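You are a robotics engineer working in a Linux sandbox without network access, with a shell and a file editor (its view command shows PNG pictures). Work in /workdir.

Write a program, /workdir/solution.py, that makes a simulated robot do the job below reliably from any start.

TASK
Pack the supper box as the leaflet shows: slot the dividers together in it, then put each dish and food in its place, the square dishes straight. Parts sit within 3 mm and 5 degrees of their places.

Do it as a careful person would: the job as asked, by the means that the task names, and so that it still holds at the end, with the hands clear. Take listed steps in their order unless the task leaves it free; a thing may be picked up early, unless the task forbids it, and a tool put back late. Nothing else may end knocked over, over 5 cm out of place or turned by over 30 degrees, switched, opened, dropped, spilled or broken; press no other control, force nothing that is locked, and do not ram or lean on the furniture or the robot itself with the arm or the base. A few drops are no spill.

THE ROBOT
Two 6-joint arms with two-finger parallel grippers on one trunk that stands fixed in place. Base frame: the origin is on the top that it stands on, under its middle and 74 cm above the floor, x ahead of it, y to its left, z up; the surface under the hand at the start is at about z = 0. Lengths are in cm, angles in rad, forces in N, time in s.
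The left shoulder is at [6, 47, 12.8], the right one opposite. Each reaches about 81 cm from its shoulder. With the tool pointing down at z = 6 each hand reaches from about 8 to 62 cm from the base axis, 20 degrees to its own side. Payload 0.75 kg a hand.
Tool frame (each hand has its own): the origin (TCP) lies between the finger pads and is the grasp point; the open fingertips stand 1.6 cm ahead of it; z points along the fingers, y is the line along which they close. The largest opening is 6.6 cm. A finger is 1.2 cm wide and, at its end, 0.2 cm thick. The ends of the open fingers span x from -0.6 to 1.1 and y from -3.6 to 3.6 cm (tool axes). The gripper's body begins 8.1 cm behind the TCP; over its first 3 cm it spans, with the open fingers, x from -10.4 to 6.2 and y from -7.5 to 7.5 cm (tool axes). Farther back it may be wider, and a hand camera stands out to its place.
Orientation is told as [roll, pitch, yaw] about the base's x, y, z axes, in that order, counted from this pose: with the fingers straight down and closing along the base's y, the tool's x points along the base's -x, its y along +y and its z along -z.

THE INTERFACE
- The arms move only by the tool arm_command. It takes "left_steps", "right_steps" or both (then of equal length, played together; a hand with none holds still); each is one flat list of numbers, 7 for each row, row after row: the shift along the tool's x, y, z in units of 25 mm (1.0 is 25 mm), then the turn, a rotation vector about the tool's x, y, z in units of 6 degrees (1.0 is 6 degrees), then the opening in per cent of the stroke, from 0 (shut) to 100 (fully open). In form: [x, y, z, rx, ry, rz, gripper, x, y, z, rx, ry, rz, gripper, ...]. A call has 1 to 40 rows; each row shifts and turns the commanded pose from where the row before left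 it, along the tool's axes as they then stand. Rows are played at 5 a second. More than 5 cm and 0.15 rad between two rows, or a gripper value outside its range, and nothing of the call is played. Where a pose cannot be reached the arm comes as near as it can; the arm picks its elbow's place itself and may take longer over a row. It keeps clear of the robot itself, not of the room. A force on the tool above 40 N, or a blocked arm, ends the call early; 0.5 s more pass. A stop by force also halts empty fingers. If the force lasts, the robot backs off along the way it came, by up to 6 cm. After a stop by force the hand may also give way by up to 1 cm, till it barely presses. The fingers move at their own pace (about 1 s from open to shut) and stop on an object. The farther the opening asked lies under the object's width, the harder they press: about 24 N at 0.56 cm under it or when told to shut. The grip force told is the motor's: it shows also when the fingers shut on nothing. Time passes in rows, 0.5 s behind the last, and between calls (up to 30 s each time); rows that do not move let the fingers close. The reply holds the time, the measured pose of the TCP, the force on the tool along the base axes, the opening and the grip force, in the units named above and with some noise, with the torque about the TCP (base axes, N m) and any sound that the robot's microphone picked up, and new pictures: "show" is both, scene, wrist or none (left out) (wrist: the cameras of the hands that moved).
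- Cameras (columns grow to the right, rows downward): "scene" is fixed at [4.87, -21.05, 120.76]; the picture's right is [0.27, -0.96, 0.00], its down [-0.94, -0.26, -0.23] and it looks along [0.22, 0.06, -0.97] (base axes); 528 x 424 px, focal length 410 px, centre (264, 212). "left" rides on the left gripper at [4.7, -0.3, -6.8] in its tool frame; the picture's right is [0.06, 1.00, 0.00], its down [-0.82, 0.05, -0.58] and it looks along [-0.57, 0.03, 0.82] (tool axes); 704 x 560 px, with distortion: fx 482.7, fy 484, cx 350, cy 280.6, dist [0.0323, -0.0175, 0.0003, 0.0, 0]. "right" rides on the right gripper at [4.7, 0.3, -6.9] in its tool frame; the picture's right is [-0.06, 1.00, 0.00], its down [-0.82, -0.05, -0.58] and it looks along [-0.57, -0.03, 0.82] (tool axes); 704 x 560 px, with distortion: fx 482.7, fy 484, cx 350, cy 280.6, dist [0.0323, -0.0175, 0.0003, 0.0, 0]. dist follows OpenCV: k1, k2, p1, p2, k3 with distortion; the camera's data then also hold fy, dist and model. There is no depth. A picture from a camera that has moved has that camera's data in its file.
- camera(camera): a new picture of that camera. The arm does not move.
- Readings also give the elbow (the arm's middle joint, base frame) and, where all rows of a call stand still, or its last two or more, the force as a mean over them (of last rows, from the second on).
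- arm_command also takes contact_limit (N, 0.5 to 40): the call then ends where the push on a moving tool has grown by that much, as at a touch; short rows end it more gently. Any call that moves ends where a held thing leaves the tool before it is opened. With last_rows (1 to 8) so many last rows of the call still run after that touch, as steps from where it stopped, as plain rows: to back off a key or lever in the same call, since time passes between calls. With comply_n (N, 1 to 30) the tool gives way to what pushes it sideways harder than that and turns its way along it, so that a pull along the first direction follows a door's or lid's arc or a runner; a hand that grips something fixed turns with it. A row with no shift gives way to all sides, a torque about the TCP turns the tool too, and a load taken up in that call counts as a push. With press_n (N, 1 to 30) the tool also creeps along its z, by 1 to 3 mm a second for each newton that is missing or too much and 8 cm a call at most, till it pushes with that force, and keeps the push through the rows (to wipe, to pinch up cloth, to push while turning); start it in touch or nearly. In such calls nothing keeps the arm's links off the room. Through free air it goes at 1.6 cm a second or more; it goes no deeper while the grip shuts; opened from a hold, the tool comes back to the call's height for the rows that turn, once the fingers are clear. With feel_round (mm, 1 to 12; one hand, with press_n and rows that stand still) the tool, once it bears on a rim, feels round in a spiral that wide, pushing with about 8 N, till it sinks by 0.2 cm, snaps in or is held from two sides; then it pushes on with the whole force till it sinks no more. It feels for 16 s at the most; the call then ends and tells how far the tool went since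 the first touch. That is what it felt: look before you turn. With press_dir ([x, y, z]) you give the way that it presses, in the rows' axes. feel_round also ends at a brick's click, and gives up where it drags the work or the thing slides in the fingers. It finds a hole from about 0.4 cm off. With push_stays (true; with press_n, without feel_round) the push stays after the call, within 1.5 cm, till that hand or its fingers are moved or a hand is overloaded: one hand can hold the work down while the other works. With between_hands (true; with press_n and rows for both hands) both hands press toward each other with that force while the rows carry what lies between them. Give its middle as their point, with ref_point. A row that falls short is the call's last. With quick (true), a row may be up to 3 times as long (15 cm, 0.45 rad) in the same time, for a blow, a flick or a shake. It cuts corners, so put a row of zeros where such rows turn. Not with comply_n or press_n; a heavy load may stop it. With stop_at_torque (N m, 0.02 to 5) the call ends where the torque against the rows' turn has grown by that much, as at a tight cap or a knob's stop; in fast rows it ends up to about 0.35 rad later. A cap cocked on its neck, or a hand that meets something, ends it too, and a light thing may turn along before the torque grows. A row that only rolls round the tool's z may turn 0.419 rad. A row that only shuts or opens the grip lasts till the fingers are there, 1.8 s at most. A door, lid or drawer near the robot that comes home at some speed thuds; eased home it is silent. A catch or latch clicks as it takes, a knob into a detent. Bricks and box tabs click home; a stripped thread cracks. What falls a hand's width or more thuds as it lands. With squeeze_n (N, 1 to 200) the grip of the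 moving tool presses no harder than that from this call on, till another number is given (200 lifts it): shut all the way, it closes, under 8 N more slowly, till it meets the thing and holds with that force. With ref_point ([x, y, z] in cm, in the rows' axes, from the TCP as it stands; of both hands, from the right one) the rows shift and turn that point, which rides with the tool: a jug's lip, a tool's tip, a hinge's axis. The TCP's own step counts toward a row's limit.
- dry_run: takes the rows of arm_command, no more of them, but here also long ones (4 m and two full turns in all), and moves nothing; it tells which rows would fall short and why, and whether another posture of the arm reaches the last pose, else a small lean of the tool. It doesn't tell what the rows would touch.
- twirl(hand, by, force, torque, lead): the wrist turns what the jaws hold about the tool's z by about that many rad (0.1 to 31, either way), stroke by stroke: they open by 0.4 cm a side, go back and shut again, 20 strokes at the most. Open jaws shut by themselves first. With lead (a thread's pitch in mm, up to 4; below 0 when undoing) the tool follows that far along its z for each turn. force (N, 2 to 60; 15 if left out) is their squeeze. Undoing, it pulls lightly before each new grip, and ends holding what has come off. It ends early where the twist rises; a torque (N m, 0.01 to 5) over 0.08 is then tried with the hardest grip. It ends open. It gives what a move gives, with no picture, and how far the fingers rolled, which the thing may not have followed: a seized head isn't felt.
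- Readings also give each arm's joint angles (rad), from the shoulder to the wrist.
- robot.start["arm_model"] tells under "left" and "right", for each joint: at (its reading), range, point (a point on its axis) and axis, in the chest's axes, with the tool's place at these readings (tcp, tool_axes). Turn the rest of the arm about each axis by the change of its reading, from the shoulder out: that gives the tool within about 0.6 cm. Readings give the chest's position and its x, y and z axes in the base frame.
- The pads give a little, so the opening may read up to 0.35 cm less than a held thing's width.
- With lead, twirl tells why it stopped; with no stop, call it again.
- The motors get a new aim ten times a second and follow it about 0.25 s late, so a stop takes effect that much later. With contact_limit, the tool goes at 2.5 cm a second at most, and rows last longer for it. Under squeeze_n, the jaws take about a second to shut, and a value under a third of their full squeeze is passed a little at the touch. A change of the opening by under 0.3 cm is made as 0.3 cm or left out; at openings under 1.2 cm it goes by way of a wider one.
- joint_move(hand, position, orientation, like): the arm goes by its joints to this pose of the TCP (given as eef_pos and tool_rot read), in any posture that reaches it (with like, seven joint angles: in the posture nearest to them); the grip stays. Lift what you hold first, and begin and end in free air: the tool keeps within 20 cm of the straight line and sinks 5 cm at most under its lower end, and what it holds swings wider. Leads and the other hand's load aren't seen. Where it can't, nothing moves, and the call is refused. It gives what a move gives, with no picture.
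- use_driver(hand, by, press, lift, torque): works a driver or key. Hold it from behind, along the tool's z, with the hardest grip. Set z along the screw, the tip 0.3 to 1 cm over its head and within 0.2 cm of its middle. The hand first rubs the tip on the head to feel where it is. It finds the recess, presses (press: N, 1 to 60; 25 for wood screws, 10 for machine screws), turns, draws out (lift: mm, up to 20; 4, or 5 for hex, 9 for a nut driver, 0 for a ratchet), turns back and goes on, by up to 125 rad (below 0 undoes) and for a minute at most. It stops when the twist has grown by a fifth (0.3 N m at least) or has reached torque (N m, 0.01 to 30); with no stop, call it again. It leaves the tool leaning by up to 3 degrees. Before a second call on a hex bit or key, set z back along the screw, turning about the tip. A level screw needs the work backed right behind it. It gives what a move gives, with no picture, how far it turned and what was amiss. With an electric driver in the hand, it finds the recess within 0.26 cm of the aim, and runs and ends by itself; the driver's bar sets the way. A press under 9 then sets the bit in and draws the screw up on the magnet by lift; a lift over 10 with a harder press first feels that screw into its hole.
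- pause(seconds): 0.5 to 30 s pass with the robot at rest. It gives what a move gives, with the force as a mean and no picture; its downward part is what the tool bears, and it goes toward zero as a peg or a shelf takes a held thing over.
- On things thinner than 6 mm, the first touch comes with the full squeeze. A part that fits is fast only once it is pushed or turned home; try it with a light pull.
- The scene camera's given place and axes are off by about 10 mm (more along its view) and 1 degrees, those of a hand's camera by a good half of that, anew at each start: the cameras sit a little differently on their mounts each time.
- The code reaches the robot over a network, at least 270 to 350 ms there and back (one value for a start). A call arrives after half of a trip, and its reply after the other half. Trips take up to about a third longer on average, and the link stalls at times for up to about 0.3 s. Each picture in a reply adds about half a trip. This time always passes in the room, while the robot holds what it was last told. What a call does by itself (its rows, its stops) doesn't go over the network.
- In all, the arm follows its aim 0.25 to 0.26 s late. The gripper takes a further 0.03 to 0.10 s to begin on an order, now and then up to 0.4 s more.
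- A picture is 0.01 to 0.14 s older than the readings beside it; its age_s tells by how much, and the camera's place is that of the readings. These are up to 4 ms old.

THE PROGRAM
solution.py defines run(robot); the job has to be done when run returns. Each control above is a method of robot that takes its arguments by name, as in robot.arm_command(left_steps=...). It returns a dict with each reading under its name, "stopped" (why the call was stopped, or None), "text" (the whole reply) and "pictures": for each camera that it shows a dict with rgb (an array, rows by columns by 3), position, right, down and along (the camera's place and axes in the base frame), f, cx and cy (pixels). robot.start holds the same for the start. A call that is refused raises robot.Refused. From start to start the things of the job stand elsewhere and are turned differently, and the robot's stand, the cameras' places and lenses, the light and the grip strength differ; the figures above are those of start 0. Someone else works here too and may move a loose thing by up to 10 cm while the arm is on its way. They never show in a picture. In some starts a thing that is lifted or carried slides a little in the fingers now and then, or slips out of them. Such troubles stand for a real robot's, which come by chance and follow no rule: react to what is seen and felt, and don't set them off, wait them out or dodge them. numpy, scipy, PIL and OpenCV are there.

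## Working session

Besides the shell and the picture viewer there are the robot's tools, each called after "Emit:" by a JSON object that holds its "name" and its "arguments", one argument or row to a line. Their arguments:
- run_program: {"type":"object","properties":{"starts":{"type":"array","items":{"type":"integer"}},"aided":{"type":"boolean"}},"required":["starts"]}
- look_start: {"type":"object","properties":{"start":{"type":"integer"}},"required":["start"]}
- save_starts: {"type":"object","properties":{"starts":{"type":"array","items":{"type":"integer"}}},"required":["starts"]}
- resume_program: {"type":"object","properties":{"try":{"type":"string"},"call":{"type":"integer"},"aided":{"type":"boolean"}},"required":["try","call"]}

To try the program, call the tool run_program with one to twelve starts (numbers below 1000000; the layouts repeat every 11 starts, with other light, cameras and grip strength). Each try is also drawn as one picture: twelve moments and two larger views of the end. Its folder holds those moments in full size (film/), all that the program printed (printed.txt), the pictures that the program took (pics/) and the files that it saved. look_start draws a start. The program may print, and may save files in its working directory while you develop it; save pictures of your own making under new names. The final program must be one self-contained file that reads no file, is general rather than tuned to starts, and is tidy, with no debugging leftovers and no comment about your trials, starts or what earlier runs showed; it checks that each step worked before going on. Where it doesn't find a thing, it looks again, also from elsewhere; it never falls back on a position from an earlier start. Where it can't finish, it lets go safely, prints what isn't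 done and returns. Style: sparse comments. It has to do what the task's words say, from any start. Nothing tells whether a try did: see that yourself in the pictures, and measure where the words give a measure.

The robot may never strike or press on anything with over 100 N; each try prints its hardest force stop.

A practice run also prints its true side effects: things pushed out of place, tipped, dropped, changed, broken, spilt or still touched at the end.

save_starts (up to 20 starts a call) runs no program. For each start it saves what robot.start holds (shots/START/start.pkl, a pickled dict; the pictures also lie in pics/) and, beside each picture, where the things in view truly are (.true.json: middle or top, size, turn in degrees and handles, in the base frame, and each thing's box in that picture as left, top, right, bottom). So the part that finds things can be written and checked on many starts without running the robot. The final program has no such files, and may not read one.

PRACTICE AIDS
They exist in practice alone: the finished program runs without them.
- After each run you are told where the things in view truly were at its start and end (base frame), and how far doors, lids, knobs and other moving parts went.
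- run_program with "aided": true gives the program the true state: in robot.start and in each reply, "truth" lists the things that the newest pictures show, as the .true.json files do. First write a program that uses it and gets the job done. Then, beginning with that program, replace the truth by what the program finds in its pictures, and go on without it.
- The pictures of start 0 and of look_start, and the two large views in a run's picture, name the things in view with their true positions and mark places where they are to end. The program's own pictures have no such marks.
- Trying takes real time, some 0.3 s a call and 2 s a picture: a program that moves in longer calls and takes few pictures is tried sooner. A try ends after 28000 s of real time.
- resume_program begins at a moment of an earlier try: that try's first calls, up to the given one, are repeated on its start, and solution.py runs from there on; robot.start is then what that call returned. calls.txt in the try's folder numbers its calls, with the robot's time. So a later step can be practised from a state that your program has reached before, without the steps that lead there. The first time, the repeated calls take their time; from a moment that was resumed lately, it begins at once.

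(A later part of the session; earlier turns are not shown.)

```bash
cd /workdir; ls; ls src dev w runs | head -150; wc -l src/*.py
```

```text
dev
pics
runs
shots
solution.py
src
start0
w
dev:
__pycache__
ba1.py
base0.py
build.sh
calls.py
crop.py
data.py
ed.py
fing.py
fit0.py
fitshape.py
harness.py
jit.py
kin.py
model0.py
mont.py
off.py
plot.py
rec.py
shapes0.py
show.py
sol.py
tspot.py
tspot2.py
x1.py
x2.py
x3.py
x4.py

runs:
002_start1
003_start0
004_start6
004_start8
005_start19
005_start30
005_start8
006_start5
006_start8
007_start8
008_start8
009_start0
009_start5
010_start0
011_start0
012_start0
012_start3
013_start1
013_start10
013_start2
013_start4
013_start5
013_start6
013_start7
013_start8
013_start9
014_start1
015_start8
015_start9
016_start8
017_start8
018_start8
019_start8
020_start8
021_start0
021_start2
021_start6
021_start8
021_start9
022_start22
022_start23
022_start24
022_start25
022_start26
022_start27
022_start28
022_start29
022_start30
022_start31
022_start32
023_start26
024_start31
025_start33
025_start34
025_start35
025_start36
025_start37
025_start38
025_start39
025_start40
025_start41
025_start42
025_start43
026_start33
027_start40
028_start41
029_start44
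029_start45
029_start46
029_start47
029_start48
029_start49
029_start50
029_start51
029_start52
029_start53
029_start54
030_start44
031_start44
032_start44
033_start44
034_start0
035_start44
036_start44
037_start44
038_start44
039_start55
039_start56
039_start57
039_start58
039_start59
039_start60
039_start61
039_start62
039_start63
039_start64
039_start65
040_start55
040_start56
040_start58
040_start61
040_start62
040_start65
041_start55
041_start58
041_start62
041_start65

src:
10_geometry.py
20_arm.py
30_view.py
40_box.py
50_things.py
60_motion.py
70_job.py
80_packer.py
90_run.py

  143 src/10_geometry.py
  258 src/20_arm.py
  207 src/30_view.py
   98 src/40_box.py
  257 src/50_things.py
  185 src/60_motion.py
  269 src/70_job.py
  368 src/80_packer.py
   39 src/90_run.py
 1824 total
```

```bash
cd /workdir; cat src/10_geometry.py src/20_arm.py
```

```text
"""Packs the supper box: dividers, then dishes, then foods, as the leaflet shows.

Each arm first calibrates its joints and its camera on the rim of the box. Things are then
found by colour, located by fitting their outlines, and checked after they are put down.
Lengths are in cm, angles in rad, poses are 4 x 4 matrices; the table top is z = 0.
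"""
import functools
import itertools
from dataclasses import dataclass, field

import cv2
import numpy as np
from scipy.spatial.transform import Rotation

DEG = np.pi / 180
X, Y, Z = range(3)


class Trouble(Exception):
    """A step did not work out."""


# ---------------------------------------------------------------- geometry

def first(pair):
    return pair[0]


def shift(x=0.0, y=0.0, z=0.0):
    pose = np.eye(4)
    pose[:3, 3] = x, y, z
    return pose


def turn(axis, angle):
    """Rotation about a coordinate axis, for one angle or an array of them."""
    i, j = (axis + 1) % 3, (axis + 2) % 3
    pose = np.zeros(np.shape(angle) + (4, 4))
    pose[..., axis, axis] = pose[..., 3, 3] = 1
    pose[..., i, i] = pose[..., j, j] = np.cos(angle)
    pose[..., j, i] = np.sin(angle)
    pose[..., i, j] = -pose[..., j, i]
    return pose


def motion(step):
    """The pose of a shift and a rotation vector."""
    pose = shift(*step[:3])
    pose[:3, :3] = cv2.Rodrigues(np.array(step[3:], float))[0]
    return pose


def inverse(pose):
    return np.linalg.inv(pose)


def offset(start, end):
    """The shift and rotation vector that lead from start to end, in the axes of start."""
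    step = inverse(start) @ end
    return np.r_[step[:3, 3], Rotation.from_matrix(step[:3, :3]).as_rotvec()]


def moved(pose, points):
    return points @ np.swapaxes(pose[..., :3, :3], -1, -2) + pose[..., None, :3, 3]


def flat(x, y, yaw, z=0.0):
    return shift(x, y, z) @ turn(Z, yaw)


def heading(pose):
    return np.arctan2(pose[1, 0], pose[0, 0])


def level(pose):
    return flat(*pose[:2, 3], heading(pose))


def righted(pose):
    return flat(*pose[:2, 3], heading(pose), pose[2, 3])


def lean(pose):
    return np.arccos(np.clip(pose[2, 2], -1, 1))


def length(vectors):
    return np.linalg.norm(vectors, axis=-1)


def unit(vectors):
    return vectors / np.maximum(length(vectors), 1e-9)[..., None]


def grid(*axes):
    return np.array(list(itertools.product(*axes)), float)


def corners(size):
    return grid(*[(-s / 2, s / 2) for s in size])


def carried(pose, blocks):
    return [(pose @ at, half) for at, half in blocks]


def block(x, y, z, *half):
    """A box from its middle and three half sizes, or an upright cylinder from a radius and a half height."""
    return shift(x, y, z), np.array(half, float)


def distance_to(blocks, centres, radii=0.0):
    """The least distance of each set of balls from the blocks."""
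    least = np.full(centres.shape[:-2], np.inf)
    for pose, half in blocks:
        local = np.abs(moved(inverse(pose), centres))
        beyond = (local if len(half) == 3 else np.stack([length(local[..., :2]), local[..., 2]], -1)) - half
        least = np.minimum(least, (length(np.maximum(beyond, 0)) + np.minimum(beyond.max(-1), 0) - radii).min(-1))
    return least


def blocked(blocks, eyes, points):
    """For each eye and point, whether a block lies between them."""
    hit = np.zeros(np.broadcast_shapes(eyes.shape, points.shape)[:-1], bool)
    for pose, half in blocks:
        half = half if len(half) == 3 else half[[0, 0, 1]] * [0.9, 0.9, 1]
        start, end = moved(inverse(pose), eyes), moved(inverse(pose), points)
        times = (np.array([-half, half]).reshape(2, *[1] * hit.ndim, 3) - start) / (end - start + 1e-9)
        hit |= np.maximum(times.min(0).max(-1), 0) < np.minimum(times.max(0).min(-1), 0.99)
    return hit


def robust_fit(misses, start, spread, tolerance, rounds=5):
    """Gauss-Newton with Cauchy weights and a prior of the given widths about zero."""
    values = np.array(start, float)
    for _ in range(rounds):
        errors = misses(values)
        slopes = np.array([misses(values + step) - errors for step in np.diag(spread) * 1e-4]) * 1e4
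        weighted = slopes / (tolerance ** 2 + errors ** 2)
        values -= spread * np.linalg.solve(weighted @ slopes.T + np.eye(len(values)),
                                           weighted @ errors + values / spread)
    return values


# ---------------------------------------------------------------- arm

# The tool frame used here has its origin between the fingertips.
TIP = shift(0.36, 0, 1.55)
UPPER_ARM, FOREARM, WRIST = (5.96, 0, 30.0), 30.0, 19.97
JOINT_LOW = np.array([-2.9, -1.3, 0.6, -1.6, 0.25, -2.95])
JOINT_HIGH = np.array([2.9, 1.16, 2.75, 1.6, 2.1, 2.95])
SWING = np.array([0.5, 1.8, -2.0, 0.9, 0.9, 0.7]) * DEG
WIDEST_BAND = np.array([0.07, 1.5, 0.45, 0.1, 0.1, 0.05]) * DEG
STIFFNESS = np.array([200, 230, 230, 90, 115, 40]) * 100  # N cm per rad
ROW_UNITS = np.array([2.5] * 3 + [6 * DEG] * 3)
FULL_OPENING = 6.6
PARKED = np.array([0.0, -0.55, 2.0, 0.0, 1.45, 0.0])

# One finger as cross-sections: z, least and most x, inner and outer y from the pad.
FINGER = np.array([[0.0, -0.51, 0.5, 0.0, 0.17], [-5.2, -2.37, 1.52, 0.51, 2.47],
                   [-6.0, -2.7, 2.2, 0.58, 2.6], [-7.2, -3.15, 2.55, 0.65, 2.7]])
# Rail, camera, motor and bracket of the gripper as balls: x, y, z, radius.
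GRIPPER = np.array([(-0.4, y, -11.8, 2.6) for y in np.linspace(-5.8, 5.8, 5)]
                   + [(-0.4, y, -8.8, 2.2) for y in (-4.4, -2, 2, 4.4)]
                   + [(4.8, 0, -9.4, 1.4), (2.6, 0, -10.2, 1.2), (-8.2, 0, -14.6, 3.2), (-4.5, 0, -15.5, 2.2),
                      (-0.4, 0, -15.5, 3.4), (-0.4, 0, -19, 3.6), (-0.4, 0, -22, 4.2)])


def links(joints):
    """Upper arm, forearm and TCP as seen from the shoulder."""
    q = np.moveaxis(joints, -1, 0)
    upper = turn(Z, q[0]) @ turn(Y, q[1])
    fore = upper @ shift(*UPPER_ARM) @ turn(Y, q[2])
    tcp = fore @ shift(z=FOREARM) @ turn(Z, q[3]) @ turn(Y, q[4]) @ turn(Z, q[5]) @ shift(z=WRIST)
    return upper, fore, tcp


def joints_for(tcp):
    wrist = tcp[..., :3, 3] - WRIST * tcp[..., :3, 2]
    upper, crook = np.hypot(UPPER_ARM[0], UPPER_ARM[2]), np.arctan2(UPPER_ARM[0], UPPER_ARM[2])
    bend = np.arccos(np.clip((length(wrist) ** 2 - upper ** 2 - FOREARM ** 2) / (2 * upper * FOREARM), -1, 1))
    waist = np.arctan2(wrist[..., 1], wrist[..., 0])
    shoulder = (np.arctan2(length(wrist[..., :2]), wrist[..., 2]) - crook
                - np.arctan2(FOREARM * np.sin(bend), upper + FOREARM * np.cos(bend)))
    rest = turn(Y, -shoulder - bend - crook) @ turn(Z, -waist) @ tcp
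    return np.stack([waist, shoulder, bend + crook, np.arctan2(rest[..., 1, 2], rest[..., 0, 2]),
                     np.arccos(np.clip(rest[..., 2, 2], -1, 1)), np.arctan2(rest[..., 2, 1], -rest[..., 2, 0])], -1)


def outreach(joints):
    """How far the wrist is from the waist's axis."""
    shoulder, elbow = joints[..., 1], joints[..., 2]
    return UPPER_ARM[0] * np.cos(shoulder) + UPPER_ARM[2] * np.sin(shoulder) + FOREARM * np.sin(shoulder + elbow)


def within_limits(joints):
    return ((joints > JOINT_LOW) & (joints < JOINT_HIGH)).all(-1) & (outreach(joints) > 8)


def paced(start, end, pace):
    """Joint positions on the way to end, one for each row of at most pace cm."""
    steps = np.diff(links(np.linspace(start, end, 21))[2], axis=0) * 20
    rows = max(length(steps[:, :3, 3]).max() / pace, length(steps[:, :3, :3].reshape(20, 9)).max() / 0.195)
    return list(np.linspace(start, end, int(rows) + 2)[1:])


def bearing(joints):
    """How far the aim must lead the joints for each newton with which the hand is to push down."""
    return (links(joints)[2] - links(joints + 1e-5 * np.eye(6))[2])[:, 2, 3] / 1e-5 / STIFFNESS


def pointing(yaw, tilt=0.0):
    """Fingers down, then tipped about their closing axis toward the heading yaw."""
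    return turn(Z, yaw) @ turn(Y, np.pi - tilt)


def finger_points(opening, sides, depths, across=2):
    x0, x1, y0, y1 = (np.interp(depths, -FINGER[:, 0], column) for column in FINGER.T[1:])
    return np.vstack([np.c_[x, side * (opening / 2 + y), -np.asarray(depths)]
                      for side in sides for x in np.linspace(x0, x1, across) for y in (y0, y1)])


def hand_balls(opening, fine=False):
    depths = np.r_[np.linspace(0, 4, 11), 5.2, 7.2] if fine else np.linspace(0, 7.2, 7)
    points = finger_points(opening, (1, -1), depths, 2 + fine)
    return np.vstack([points, GRIPPER[:, :3]]), np.r_[np.zeros(len(points)), GRIPPER[:, 3]]


class Arm:
    """One arm with its camera. Its joints have friction, so each is led beyond its goal."""

    def __init__(self, robot, name):
        self.robot, self.name = robot, name
        self.shoulder = shift(6, 47 if name == 'left' else -47, 12.8)
        self.read(robot.start)
        picture = robot.start['pictures'][name]
        camera = shift(*picture['position'])
        camera[:3, :3] = Rotation.from_matrix(np.c_[picture['right'], picture['down'], picture['along']]).as_matrix()
        self.given_mount = inverse(self.tcp @ TIP) @ camera
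        self.lens = np.array([[picture['f'], 0, picture['cx']], [0, picture['fy'], picture['cy']], [0, 0, 1]])
        self.size = picture['rgb'].shape[1::-1]
        self.undistortion = cv2.initUndistortRectifyMap(self.lens, np.array(picture['dist'], float), None,
                                                        self.lens, self.size, cv2.CV_32FC1)
        self.set_errors(np.zeros(18))
        self.aim, self.sag, self.band, self.way = self.tcp, np.zeros(6), np.zeros(6), np.zeros(6)
        self.jaws = self.opening
        self.held, self.hold, self.width = None, None, None
        self.gain = np.full(3, 1 / 150)

    def set_errors(self, errors):
        """Joint zeros, the stand and the camera mount, six numbers each."""
        self.errors = errors
        self.base = self.shoulder @ motion(errors[6:12])
        self.mount = motion(errors[12:]) @ self.given_mount

    def read(self, reply):
        self.reply = reply
        self.tcp = shift(*reply[self.name + '_eef_pos']) @ np.diag([-1.0, 1, -1, 1])
        self.tcp[:3, :3] = Rotation.from_euler('xyz', reply[self.name + '_tool_rot']).as_matrix() @ self.tcp[:3, :3]
        self.joints = joints_for(inverse(self.shoulder) @ self.tcp)
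        self.opening = reply[self.name + '_opening']

    def tool(self, joints=None):
        """Where the fingertips truly are at these readings."""
        return self.base @ links((self.joints if joints is None else joints) + self.errors[:6])[2] @ TIP

    def load(self):
        return self.tool() @ self.hold

    def solve(self, tool):
        return joints_for(inverse(self.base) @ tool @ inverse(TIP)) - self.errors[:6]

    def balls(self, joints=None):
        """Centres and radii of balls that cover the load, the hand, the forearm and the upper arm."""
        upper, fore, tcp = (self.base @ link
                            for link in links((self.joints if joints is None else joints) + self.errors[:6]))
        along, (hand, radii) = np.linspace(0.15, 1, 6)[:, None], hand_balls(self.opening)
        load = moved(self.hold, self.held.kind.hull) if self.held else np.zeros((0, 3))
        centres = np.concatenate([moved(tcp @ TIP, np.vstack([load, hand])),
                                  moved(fore, along * [0, 0, FOREARM]), moved(upper, along * UPPER_ARM)], -2)
        return centres, np.r_[np.zeros(len(load)), radii, np.full(12, 4.5)]

    def play(self, aims, **options):
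        """Sends joint aims as rows."""
        for k in range(0, len(aims), 40):
            aim, steps = self.aim, []
            for joints in aims[k:k + 40]:
                row = np.round(offset(aim, self.shoulder @ links(joints)[2]) / ROW_UNITS, 4)
                aim = aim @ motion(row * ROW_UNITS)
                steps += [*row.tolist(), round(float(np.clip(self.jaws / FULL_OPENING, 0, 1)) * 100, 1)]
            try:
                self.read(self.robot.arm_command(**{self.name + '_steps': steps}, **options))
            except self.robot.Refused as refusal:
                raise Trouble(f'a move of the {self.name} arm was refused ({refusal})') from refusal
            self.aim = aim
            if self.reply['stopped'] or 'out of reach' in self.reply['text']:
                self.aim, self.way = self.tcp, np.zeros(6)
                raise Trouble(f'the {self.name} arm was stopped ({self.reply["stopped"] or "out of reach"})')

    def aimed(self):
        return joints_for(inverse(self.shoulder) @ self.aim)

    def follow(self, path, pace=3.5, learn=0.0):
        """Goes through the joint positions of path at pace cm a row."""
        aims, here = [self.aimed()], self.joints
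        for goal in path:
            way = np.where(np.abs(goal - here) > 0.03 * DEG, np.sign(goal - here), self.way)
            lead = self.sag + way * self.band
            if (way != self.way).any():
                aims += paced(aims[-1], here + lead, 3.5)
            aims += paced(aims[-1], goal + lead, pace)
            here, self.way = goal, way
        self.play(aims[1:])
        self.sag = np.clip(self.sag + learn * (here - self.joints), -3 * DEG, 3 * DEG)

    def swing(self):
        """Moves the joints slowly to and fro, which shows the middle and the width of their dead bands here."""
        middle, leads = self.joints + self.sag, []
        for way in (1, -1):
            self.play(np.linspace(self.aimed(), middle + way * SWING, 8)[1:])
            leads.append(self.aimed() - self.joints)
        self.sag, self.way = np.mean(leads, 0), -np.sign(SWING)
        self.band = np.minimum(np.abs(leads[0] - leads[1]) / 2, WIDEST_BAND)
        note('swing', self.name, self.sag / DEG, self.band / DEG)

    def line(self, start, end):
        step = offset(start, end)
        parts = int(max(length(step[:3]) / 1.5, length(step[3:]) / 0.1)) + 1
        return self.solve(np.array([start @ motion(step * k / parts) for k in range(1, parts + 1)]))

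    def slide(self, *tools, pace=1.2, learn=0.7):
        """Goes through the tool poses on straight lines."""
        path = np.vstack([self.line(*pair) for pair in zip((self.tool(),) + tools, tools)])
        if np.abs(np.diff(np.vstack([self.joints, path]), axis=0)).max() > 0.6:
            raise Trouble(f'the {self.name} arm has no straight way')
        self.follow(path, pace, learn)

    def nudge(self, tool, tries=1):
        """Shifts the aim by what the hand lacks to tool, which leaves the friction in the joints as it is."""
        for _ in range(tries):
            step = (self.shoulder @ links(self.solve(tool))[2] - self.tcp)[:3, 3]
            if length(step) < 0.15:
                break
            rows = int(length(step) / 0.5) + 1
            aims = np.array([shift(*step * k / rows) @ self.aim for k in range(1, rows + 1)])
            self.play(joints_for(inverse(self.shoulder) @ aims))

    def feel(self, pose, hold, sway):
        """Takes a frame at hold in the hand to pose step by step, with a loose grip, while rocking it by sway.

        The shoulder, which sticks most, is left out, and the hand may lean a little instead."""
        def steer(step, free):
            weights = np.array([1, 1, 1, 3, 3, 12])
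            return np.linalg.pinv((slopes * weights).T * free) @ (step * weights)

        parts = np.arange(1, 15)[:, None] / 14
        steps = int(length((pose - self.tool() @ hold)[:3, 3]) / 0.25) + 2
        for k in range(steps + 4):
            frame = self.tool() @ hold
            lack = offset(frame, pose)
            note('feel', k, lack[:3], lack[3:] / DEG, self.reply[self.name + '_ft_force'])
            if k and length(lack[:3]) < 0.15:
                break
            slopes = np.array([offset(frame, tool @ hold) for tool in self.tool(self.joints + 1e-4 * np.eye(6))]) * 1e4
            step = steer(lack * min(0.7, 0.3 / length(lack[:3])), [1, 0, 1, 1, 1, 1])
            rock = steer(sway, [1, 0, 0, 1, 1, 1]) * (-1) ** k * (1 + 0.25 * max(k - steps + 1, 0))
            self.play(self.aimed() + parts * step + np.sin(3 * np.pi * parts) * np.sqrt(1 - parts) * rock, squeeze_n=9)

    def settle(self, pose, hold, points, slack, way=(0, 0, -1)):
        """Comes along a way until the points of a thing at hold in the hand are within slack of their places at pose."""
        tool = pose @ inverse(hold)
        for k in range(6):
            self.slide(shift(*np.multiply(way, -0.6)) @ tool, tool, pace=0.4, learn=0.6)
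            miss = moved(inverse(pose) @ self.tool() @ hold, points) - points
            note('settle', self.name, k, np.abs(miss).max(0))
            if (np.abs(miss) < np.multiply(slack, 1 + k / 6)).all():
                break

    def press(self, lowest, most):
        """Pushes straight down, with up to most newtons, till the fingertips are at lowest or sink no more."""
        start, force = self.tool(), 6
        while force <= most and self.tool()[2, 3] > lowest and self.reply[self.name + '_ft_force'][2] < 29:
            height = self.tool()[2, 3]
            joints = self.solve(shift(z=height - 0.25 - start[2, 3]) @ start)
            self.play(np.linspace(self.aimed(), joints + self.sag + force * bearing(joints), 4)[1:])
            force += 4 * (height - self.tool()[2, 3] < 0.15)
            note('press', force, (self.tool() - start)[:3, 3], self.reply[self.name + '_ft_force'])

    def relax(self):
        """Aims at the middle of the dead bands, where the joints neither push nor creep."""
        self.play(paced(self.aimed(), self.joints + self.sag, 0.5))
        self.way = np.zeros(6)

    def set_jaws(self, opening, squeeze=200):
        self.jaws = opening
        self.play([self.aimed()] * 2, squeeze_n=squeeze)

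    def picture(self):
        self.play([self.aimed()], show='wrist')
        return View(self, self.reply['pictures'][self.name]['rgb'])
```

```bash
cd /workdir; cat src/30_view.py src/40_box.py
```

```text
# ---------------------------------------------------------------- pictures

BRIGHTER, LESS_RED = np.full(3, 1 / 3), np.array([-1.0, 1, 0])
MAP_CELL = 0.5
MAP = np.dstack(np.meshgrid(np.arange(-3, 73, MAP_CELL), np.arange(-68, 58, MAP_CELL), [0]))


@functools.lru_cache(60)
def tint(view, colour):
    """How well each pixel fits a range of hue, saturation, value and chroma, from 0 to 1."""
    smooth = cv2.GaussianBlur(view.rgb * np.float32(view.arm.gain), (0, 0), 1.2)
    hue, saturation, value = cv2.split(cv2.cvtColor(smooth, cv2.COLOR_RGB2HSV))
    fit, channels = 1, ((hue + 60) % 360 - 60, saturation, value, saturation * value)
    for channel, (low, high), soft in zip(channels, colour, (3, 0.08, 0.2, 0.12)):
        fit = fit * np.clip(0.5 + np.minimum(channel - low, high - channel) / soft, 0, 1)
    return fit


def project(lens, points):
    return points[..., :2] / np.maximum(points[..., 2:], 0.3) * lens.diagonal()[:2] + lens[:2, 2]


def sample(image, pixels):
    if not pixels.size:
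        return np.zeros(pixels.shape[:2] + image.shape[2:])
    pixels = pixels.astype(np.float32)
    return cv2.remap(image, pixels[..., 0], pixels[..., 1], cv2.INTER_LINEAR, borderMode=cv2.BORDER_REPLICATE)


def fill(mask, pixels, value=1):
    cv2.fillConvexPoly(mask, cv2.convexHull(np.clip(np.round(pixels), -9999, 9999).astype(np.int32)), value)


def draw_fingers(mask, lens, tool, opening):
    """Marks the fingers of a gripper whose tool frame is given in the camera's frame."""
    for side, depths in itertools.product((1, -1), ((0, 5.2), (5.2, 7.2))):
        fill(mask, project(lens, moved(tool, finger_points(opening, [side], depths))))


def finger_mask(arm, opening, margin):
    mask = np.zeros(arm.size[::-1], np.uint8)
    draw_fingers(mask, arm.lens, inverse(arm.mount), opening)
    mask[[0, -1]] = mask[:, [0, -1]] = 1
    return cv2.dilate(mask, np.ones((2 * margin + 1,) * 2, np.uint8))


def marked(mask, pixels):
    column, row = np.moveaxis(np.clip(pixels, 0, np.array(mask.shape[::-1]) - 1).astype(int), -1, 0)
    return mask[row, column] > 0


def view_weight(rays):
    """Higher for rays to a camera that is near and overhead."""
    return 40 * np.maximum(rays[..., 2], 0) / (rays ** 2).sum(-1) * np.minimum(40 / length(rays), 1)


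def peak(values):
    """Where each row is highest, between its samples, and how high."""
    rows, best = np.arange(len(values)), values[:, 1:-1].argmax(1) + 1
    before, top, after = (values[rows, best + k] for k in (-1, 0, 1))
    return best + np.clip((before - after) / np.minimum(2 * (before - 2 * top + after), -1e-9), -0.5, 0.5), top


def strokes(segments, spacing):
    """Points and directions along segments (start, end, colour weights of the edge)."""
    points, tangents, weights = [], [], []
    for start, end, weight in segments:
        run = np.subtract(end, start)
        count = int(length(run) / spacing) + 1
        points.append(start + (np.arange(count)[:, None] + 0.5) / count * run)
        tangents.append(np.tile(unit(run), (count, 1)))
        weights.append(np.tile(weight, (count, 1)))
    return np.vstack(points), np.vstack(tangents), np.vstack(weights)


@dataclass
class Matches:
    """Points of a model and the edges found for them in a picture."""
    lens: np.ndarray
    points: np.ndarray
    pixels: np.ndarray
    normals: np.ndarray
    sought: int

    def misses(self, pose):
        return ((project(self.lens, moved(pose, self.points)) - self.pixels) * self.normals).sum(1)


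class View:
    """An undistorted picture of a hand camera."""

    def __init__(self, arm, rgb):
        self.arm, self.joints, self.opening, self.lens = arm, arm.joints, arm.opening, arm.lens
        self.rgb = cv2.remap(rgb, *arm.undistortion, cv2.INTER_CUBIC, borderMode=cv2.BORDER_REPLICATE)
        self.correction, self.mate = np.eye(4), None
        self.hide()

    @property
    def camera(self):
        return self.correction @ self.arm.tool(self.joints) @ self.arm.mount

    def hide(self, other=None):
        """Masks the camera's own fingers and, if the other arm is given, both arms; mate is that arm's joints."""
        self.hidden = finger_mask(self.arm, self.opening, 6)
        if other:
            back, mask = inverse(self.camera), np.zeros_like(self.hidden)
            draw_fingers(mask, self.lens, back @ other.tool(self.mate), other.opening)
            centres, radii = (np.concatenate([theirs, own[-12:]])
                              for theirs, own in zip(other.balls(self.mate), self.arm.balls(self.joints)))
            for centre, radius in zip(moved(back, centres), radii):
                if radius and centre[2] > radius:
                    fill(mask, project(self.lens, centre + corners([1.7 * radius] * 3)))
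            self.hidden |= cv2.dilate(mask, np.ones((9, 9), np.uint8))

    def cover(self, blocks):
        for pose, half in blocks:
            mask = np.zeros_like(self.hidden)
            fill(mask, self.pixels(moved(pose, corners(2 * half))))
            self.hidden |= cv2.dilate(mask, np.ones((5, 5), np.uint8))

    def pixels(self, points):
        return project(self.lens, moved(inverse(self.camera), points))

    def sees(self, points):
        return ~marked(self.hidden, self.pixels(points)) & (moved(inverse(self.camera), points)[..., 2] > 3)

    def weight(self, points):
        return view_weight(self.camera[:3, 3] - points)

    def from_above(self, image, height):
        """The image laid on a level plane, and where that plane is seen."""
        points = MAP + [0, 0, height]
        seen = self.sees(points)
        return sample(np.float32(image), self.pixels(points)) * seen, seen

    def match(self, pose, points, tangents, reach, strength, masked=True):
        """Seeks edges across the outline of a model whose pose is given in the camera's frame.

        strength rates the places on lines that run outward across it; an edge rates over 1."""
        pixels = project(self.lens, moved(pose, points))
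        along = unit(project(self.lens, moved(pose, points + 0.01 * tangents)) - pixels)
        normals = along[:, ::-1] * [1, -1]
        lines = pixels[:, None] + np.arange(-reach - 1.5, reach + 1.6, 0.5)[:, None] * normals[:, None]
        colours = np.mean([sample(self.rgb, lines + k * along[:, None]) for k in (-1.5, -0.5, 0.5, 1.5)], 0)
        rating = strength(lines, colours)
        sought = (moved(pose, points)[:, 2] > 2) & (pixels > 5).all(1) & (pixels < np.subtract(self.arm.size, 6)).all(1)
        if masked:
            rating[marked(self.hidden, lines[:, 2:-2])] = 0
            sought &= ~marked(self.hidden, pixels)
        place, top = peak(rating)
        good = sought & (top > 1)
        found = pixels + (place[:, None] / 2 - reach - 0.5) * normals
        return Matches(self.lens, points[good], found[good], normals[good], sought.sum())

    def match_segments(self, pose, segments, spacing, reach, blocks=(), masked=True):
        """Matches straight edges (start, end, the colour weights that rise across it)."""
        outline = strokes(segments, spacing)
        points, tangents, weights = (part[~blocked(blocks, inverse(pose)[None, :3, 3], outline[0])] for part in outline)

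        def strength(_, colours):
            signal = ((102 * (colours / 255) ** 2.2 if reach <= 6 else colours / 8) * weights[:, None]).sum(2)
            return signal[:, 4:] - signal[:, :-4]

        return self.match(pose, points, tangents, reach, strength, masked)


def refine(pose, spread, reaches, eyes, seek, play=0.0, frame=np.eye(4)):
    """Fits a pose to edges. eyes are (view, camera pose), spread the prior's widths along the axes of frame.

    Each camera may be off by play. Returns the pose, the share of the sought points that lie
    on an edge, and the matches."""
    spread = np.maximum(np.r_[spread, np.tile([play, play, 2 * play], len(eyes) * (play > 0))], 1e-5)
    backs, values = [inverse(camera) for _, camera in eyes], np.zeros(len(spread))
    centre = shift(*(pose - frame)[:3, 3]) @ frame
    attitude = inverse(centre) @ pose

    def seen(v):
        trial = centre @ motion(v[:6]) @ attitude
        return [shift(*v[6 + 3 * k:9 + 3 * k]) @ back @ trial for k, back in enumerate(backs)]

    def misses(v):
        return np.concatenate([m.misses(at) for m, at in zip(matches, seen(v))])

    for reach in reaches:
        matches = [seek(view, at, reach) for (view, _), at in zip(eyes, seen(values))]
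        values = robust_fit(misses, values, spread, max(reach / 4, 0.8), 4)
    share = (np.abs(misses(values)) < 1.4).sum() / max(sum(m.sought for m in matches), 20)
    return centre @ motion(values[:6]) @ attitude, share, matches


def rectangles(chart, size, rim, steps, count):
    """The level poses at which a rectangle is most filled, and its surround least, in a chart."""
    radius = int((length(np.array(size)) / 2 + rim) / MAP_CELL)
    points = np.dstack(np.meshgrid(*[np.arange(-radius, radius + 1) * MAP_CELL] * 2))
    scores = []
    for yaw in np.arange(steps) * np.pi / steps:
        beyond = (np.abs(points @ turn(Z, yaw)[:2, :2]) - np.array(size) / 2).max(2)
        inside, around = beyond < 0, (beyond > rim / 3) & (beyond < rim)
        kernel = np.float32(inside / inside.sum() - around / around.sum())
        scores.append(cv2.filter2D(np.float32(chart), -1, kernel, borderType=cv2.BORDER_CONSTANT))
    best, poses = np.max(scores, 0), []
    for _ in range(count):
        row, column = np.unravel_index(best.argmax(), best.shape)
        poses.append(flat(*MAP[row, column, :2], np.argmax([score[row, column] for score in scores]) * np.pi / steps))
        best[(np.abs(moved(inverse(poses[-1]), MAP)[..., :2]) < np.array(size) / 2 + rim).all(2)] = -9
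    return poses

# ---------------------------------------------------------------- box and calibration

BOX_INSIDE, BOX_HEIGHT, BOX_FLOOR, SLOT_TOP = (27.0, 18.0), 4.4, 0.6, 4.2
SLOT_DEPTH = SLOT_TOP - BOX_FLOOR
BOX_RIM = grid(np.linspace(-13.5, 13.5, 7), (-9, 9), [BOX_HEIGHT])
BOX_RIM = np.vstack([BOX_RIM, grid((-13.5, 13.5), np.linspace(-4.5, 4.5, 3), [BOX_HEIGHT])])
BOX_LINES = (grid(np.arange(-13, 14), (-9, 0, 9), [BOX_HEIGHT]),
             grid((-13.5, -4.6, 4.6, 13.5), np.arange(-8.5, 9), [BOX_HEIGHT]))
BOX_WALLS = [wall for way in (1, -1) for wall in (block(13.8 * way, 0, 2.2, 0.3, 9.6, 2.2),
                                                   block(0, 9.3 * way, 2.2, 14.1, 0.3, 2.2))]
TABLE_COLOUR = np.array([1, 0.733, 0.48])
ERROR_SPREAD = np.r_[np.array([1, 1, 1, 3, 3, 3]) * DEG, [0.5] * 3, [0.5 * DEG] * 3, [0.6] * 3, [0.8 * DEG] * 3]


def match_box(view, pose, reach, blocks=(), divided=False):
    """The red-to-black edges of the rim and the dividers and, close up, the rim against the table."""
    eye, segments = inverse(pose)[:3, 3], []
    for side in range(4):
        spin = turn(Z, side * np.pi / 2)
        far, wide = (13.51, 9.0) if side % 2 == 0 else (9.0, 13.51)
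        out = spin[:3, 0] @ eye
        lines = [(far + 0.03, 4.38, LESS_RED) if out > far else (far, 4.29, LESS_RED)]
        if reach < 10 and out < far + 0.5:
            lines.append((far + 0.585, 4.38, BRIGHTER))
        if divided:
            lines += [(x - 0.3, SLOT_TOP, LESS_RED) for x in ((0,) if side % 2 else (-4.6, 4.6)) if out > x]
        segments += [(*moved(spin, np.array([[x, wide - 0.5, z], [x, 0.5 - wide, z]])), tone) for x, z, tone in lines]
    return view.match_segments(pose, segments, 0.6 if length(eye) > 22 else 0.3, reach, blocks)


def spot_box(views):
    chart = max((view.from_above(view.rgb[..., 0] > 2.0 * view.rgb[..., 1] + 10, BOX_HEIGHT)[0] for view in views),
                key=np.sum)
    return rectangles(chart, BOX_INSIDE, 3, 60, 1)[0] if chart.sum() > 500 else None


def match_fingers(view, pose, reach):
    segments = []
    for side in (1, -1):
        chain = (np.array([[-2.13, 0.45, -4.55], [-0.51, 0, 0], [0.5, 0, 0], [0.5, 0.168, 0], [1.0, 1.3, -2.55]])
                 + [0, view.opening / 2, 0]) * [1, side, 1]
        for start, end in (chain[0:2], chain[1:3], chain[3:5]):
            start, end = start + 0.12 * unit(end - start), end + 0.12 * unit(start - end)
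            segments.append((start, end, BRIGHTER) if side > 0 else (end, start, BRIGHTER))
    return view.match_segments(pose, segments, 0.1, reach, masked=False)


def measure_fingers(views):
    """Matches the outline of the open fingers in the mean of pictures with various backgrounds."""
    arm = views[0].arm
    blend = View(arm, views[0].rgb)
    blend.rgb, blend.opening = np.mean([view.rgb for view in views], 0, np.float32), views[0].opening
    pose, share, matches = refine(np.eye(4), ERROR_SPREAD[12:] * [1, 1, 1, 2, 2, 2], (70, 45, 25, 12, 6, 3, 3),
                                  [(blend, arm.given_mount)], match_fingers)
    if share < 0.6:
        raise Trouble(f'the {arm.name} camera does not show its fingers')
    arm.set_errors(np.r_[arm.errors[:12], offset(pose, np.eye(4))])
    return matches[0]


def adjust(arms, box, sightings, fingers):
    """Finds the arms' errors and the box's pose that explain all sightings (view, matches) of the rim."""
    spread = np.r_[np.tile(ERROR_SPREAD, len(arms)), 20, 20, 1]

    def misses(values):
        for arm, errors in zip(arms, values[:-3].reshape(-1, 18)):
            arm.set_errors(errors)
        pose = box @ flat(*values[-3:])
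        return np.concatenate([matches.misses(inverse(view.camera) @ pose) for view, matches in sightings]
                              + [fingers[arm].misses(inverse(arm.mount)) for arm in arms])

    values = np.concatenate([arm.errors for arm in arms] + [np.zeros(3)])
    for tolerance in (30, 6, 1.5):
        values = robust_fit(misses, values, spread, tolerance, 3)
    misses(values)
    return box @ flat(*values[-3:])


def sight_box(view, box):
    """Matches the rim in one picture without trusting the camera's pose."""
    spread, eyes = [4, 4, 4, 0.1, 0.1, 0.1], [(view, view.camera)]
    for fresh in (False, True):
        start = spot_box([view]) if fresh else box
        if start is not None:
            start = start @ turn(Z, np.pi * (start[:2, 0] @ box[:2, 0] < 0))
            _, share, matches = refine(start, spread, (45, 25, 12, 6, 3, 3), eyes, match_box)
            if share > 0.8 and len(matches[0].points) > 90:
                return view, matches[0]
    return None


def balance(views):
    """Sets a camera's colour gains so that the table has its usual colour."""
    points = grid(np.arange(5, 55, 2), np.arange(-55, 50, 2), [0])
    colours = 1.0 + np.vstack([sample(view.rgb, view.pixels(points[view.sees(points)])[None])[0]
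                               for view in views if view.sees(points).any()])
    views[0].arm.gain = TABLE_COLOUR / (np.median(colours[:, 1]) * np.median(colours / colours[:, 1:2], 0))
```

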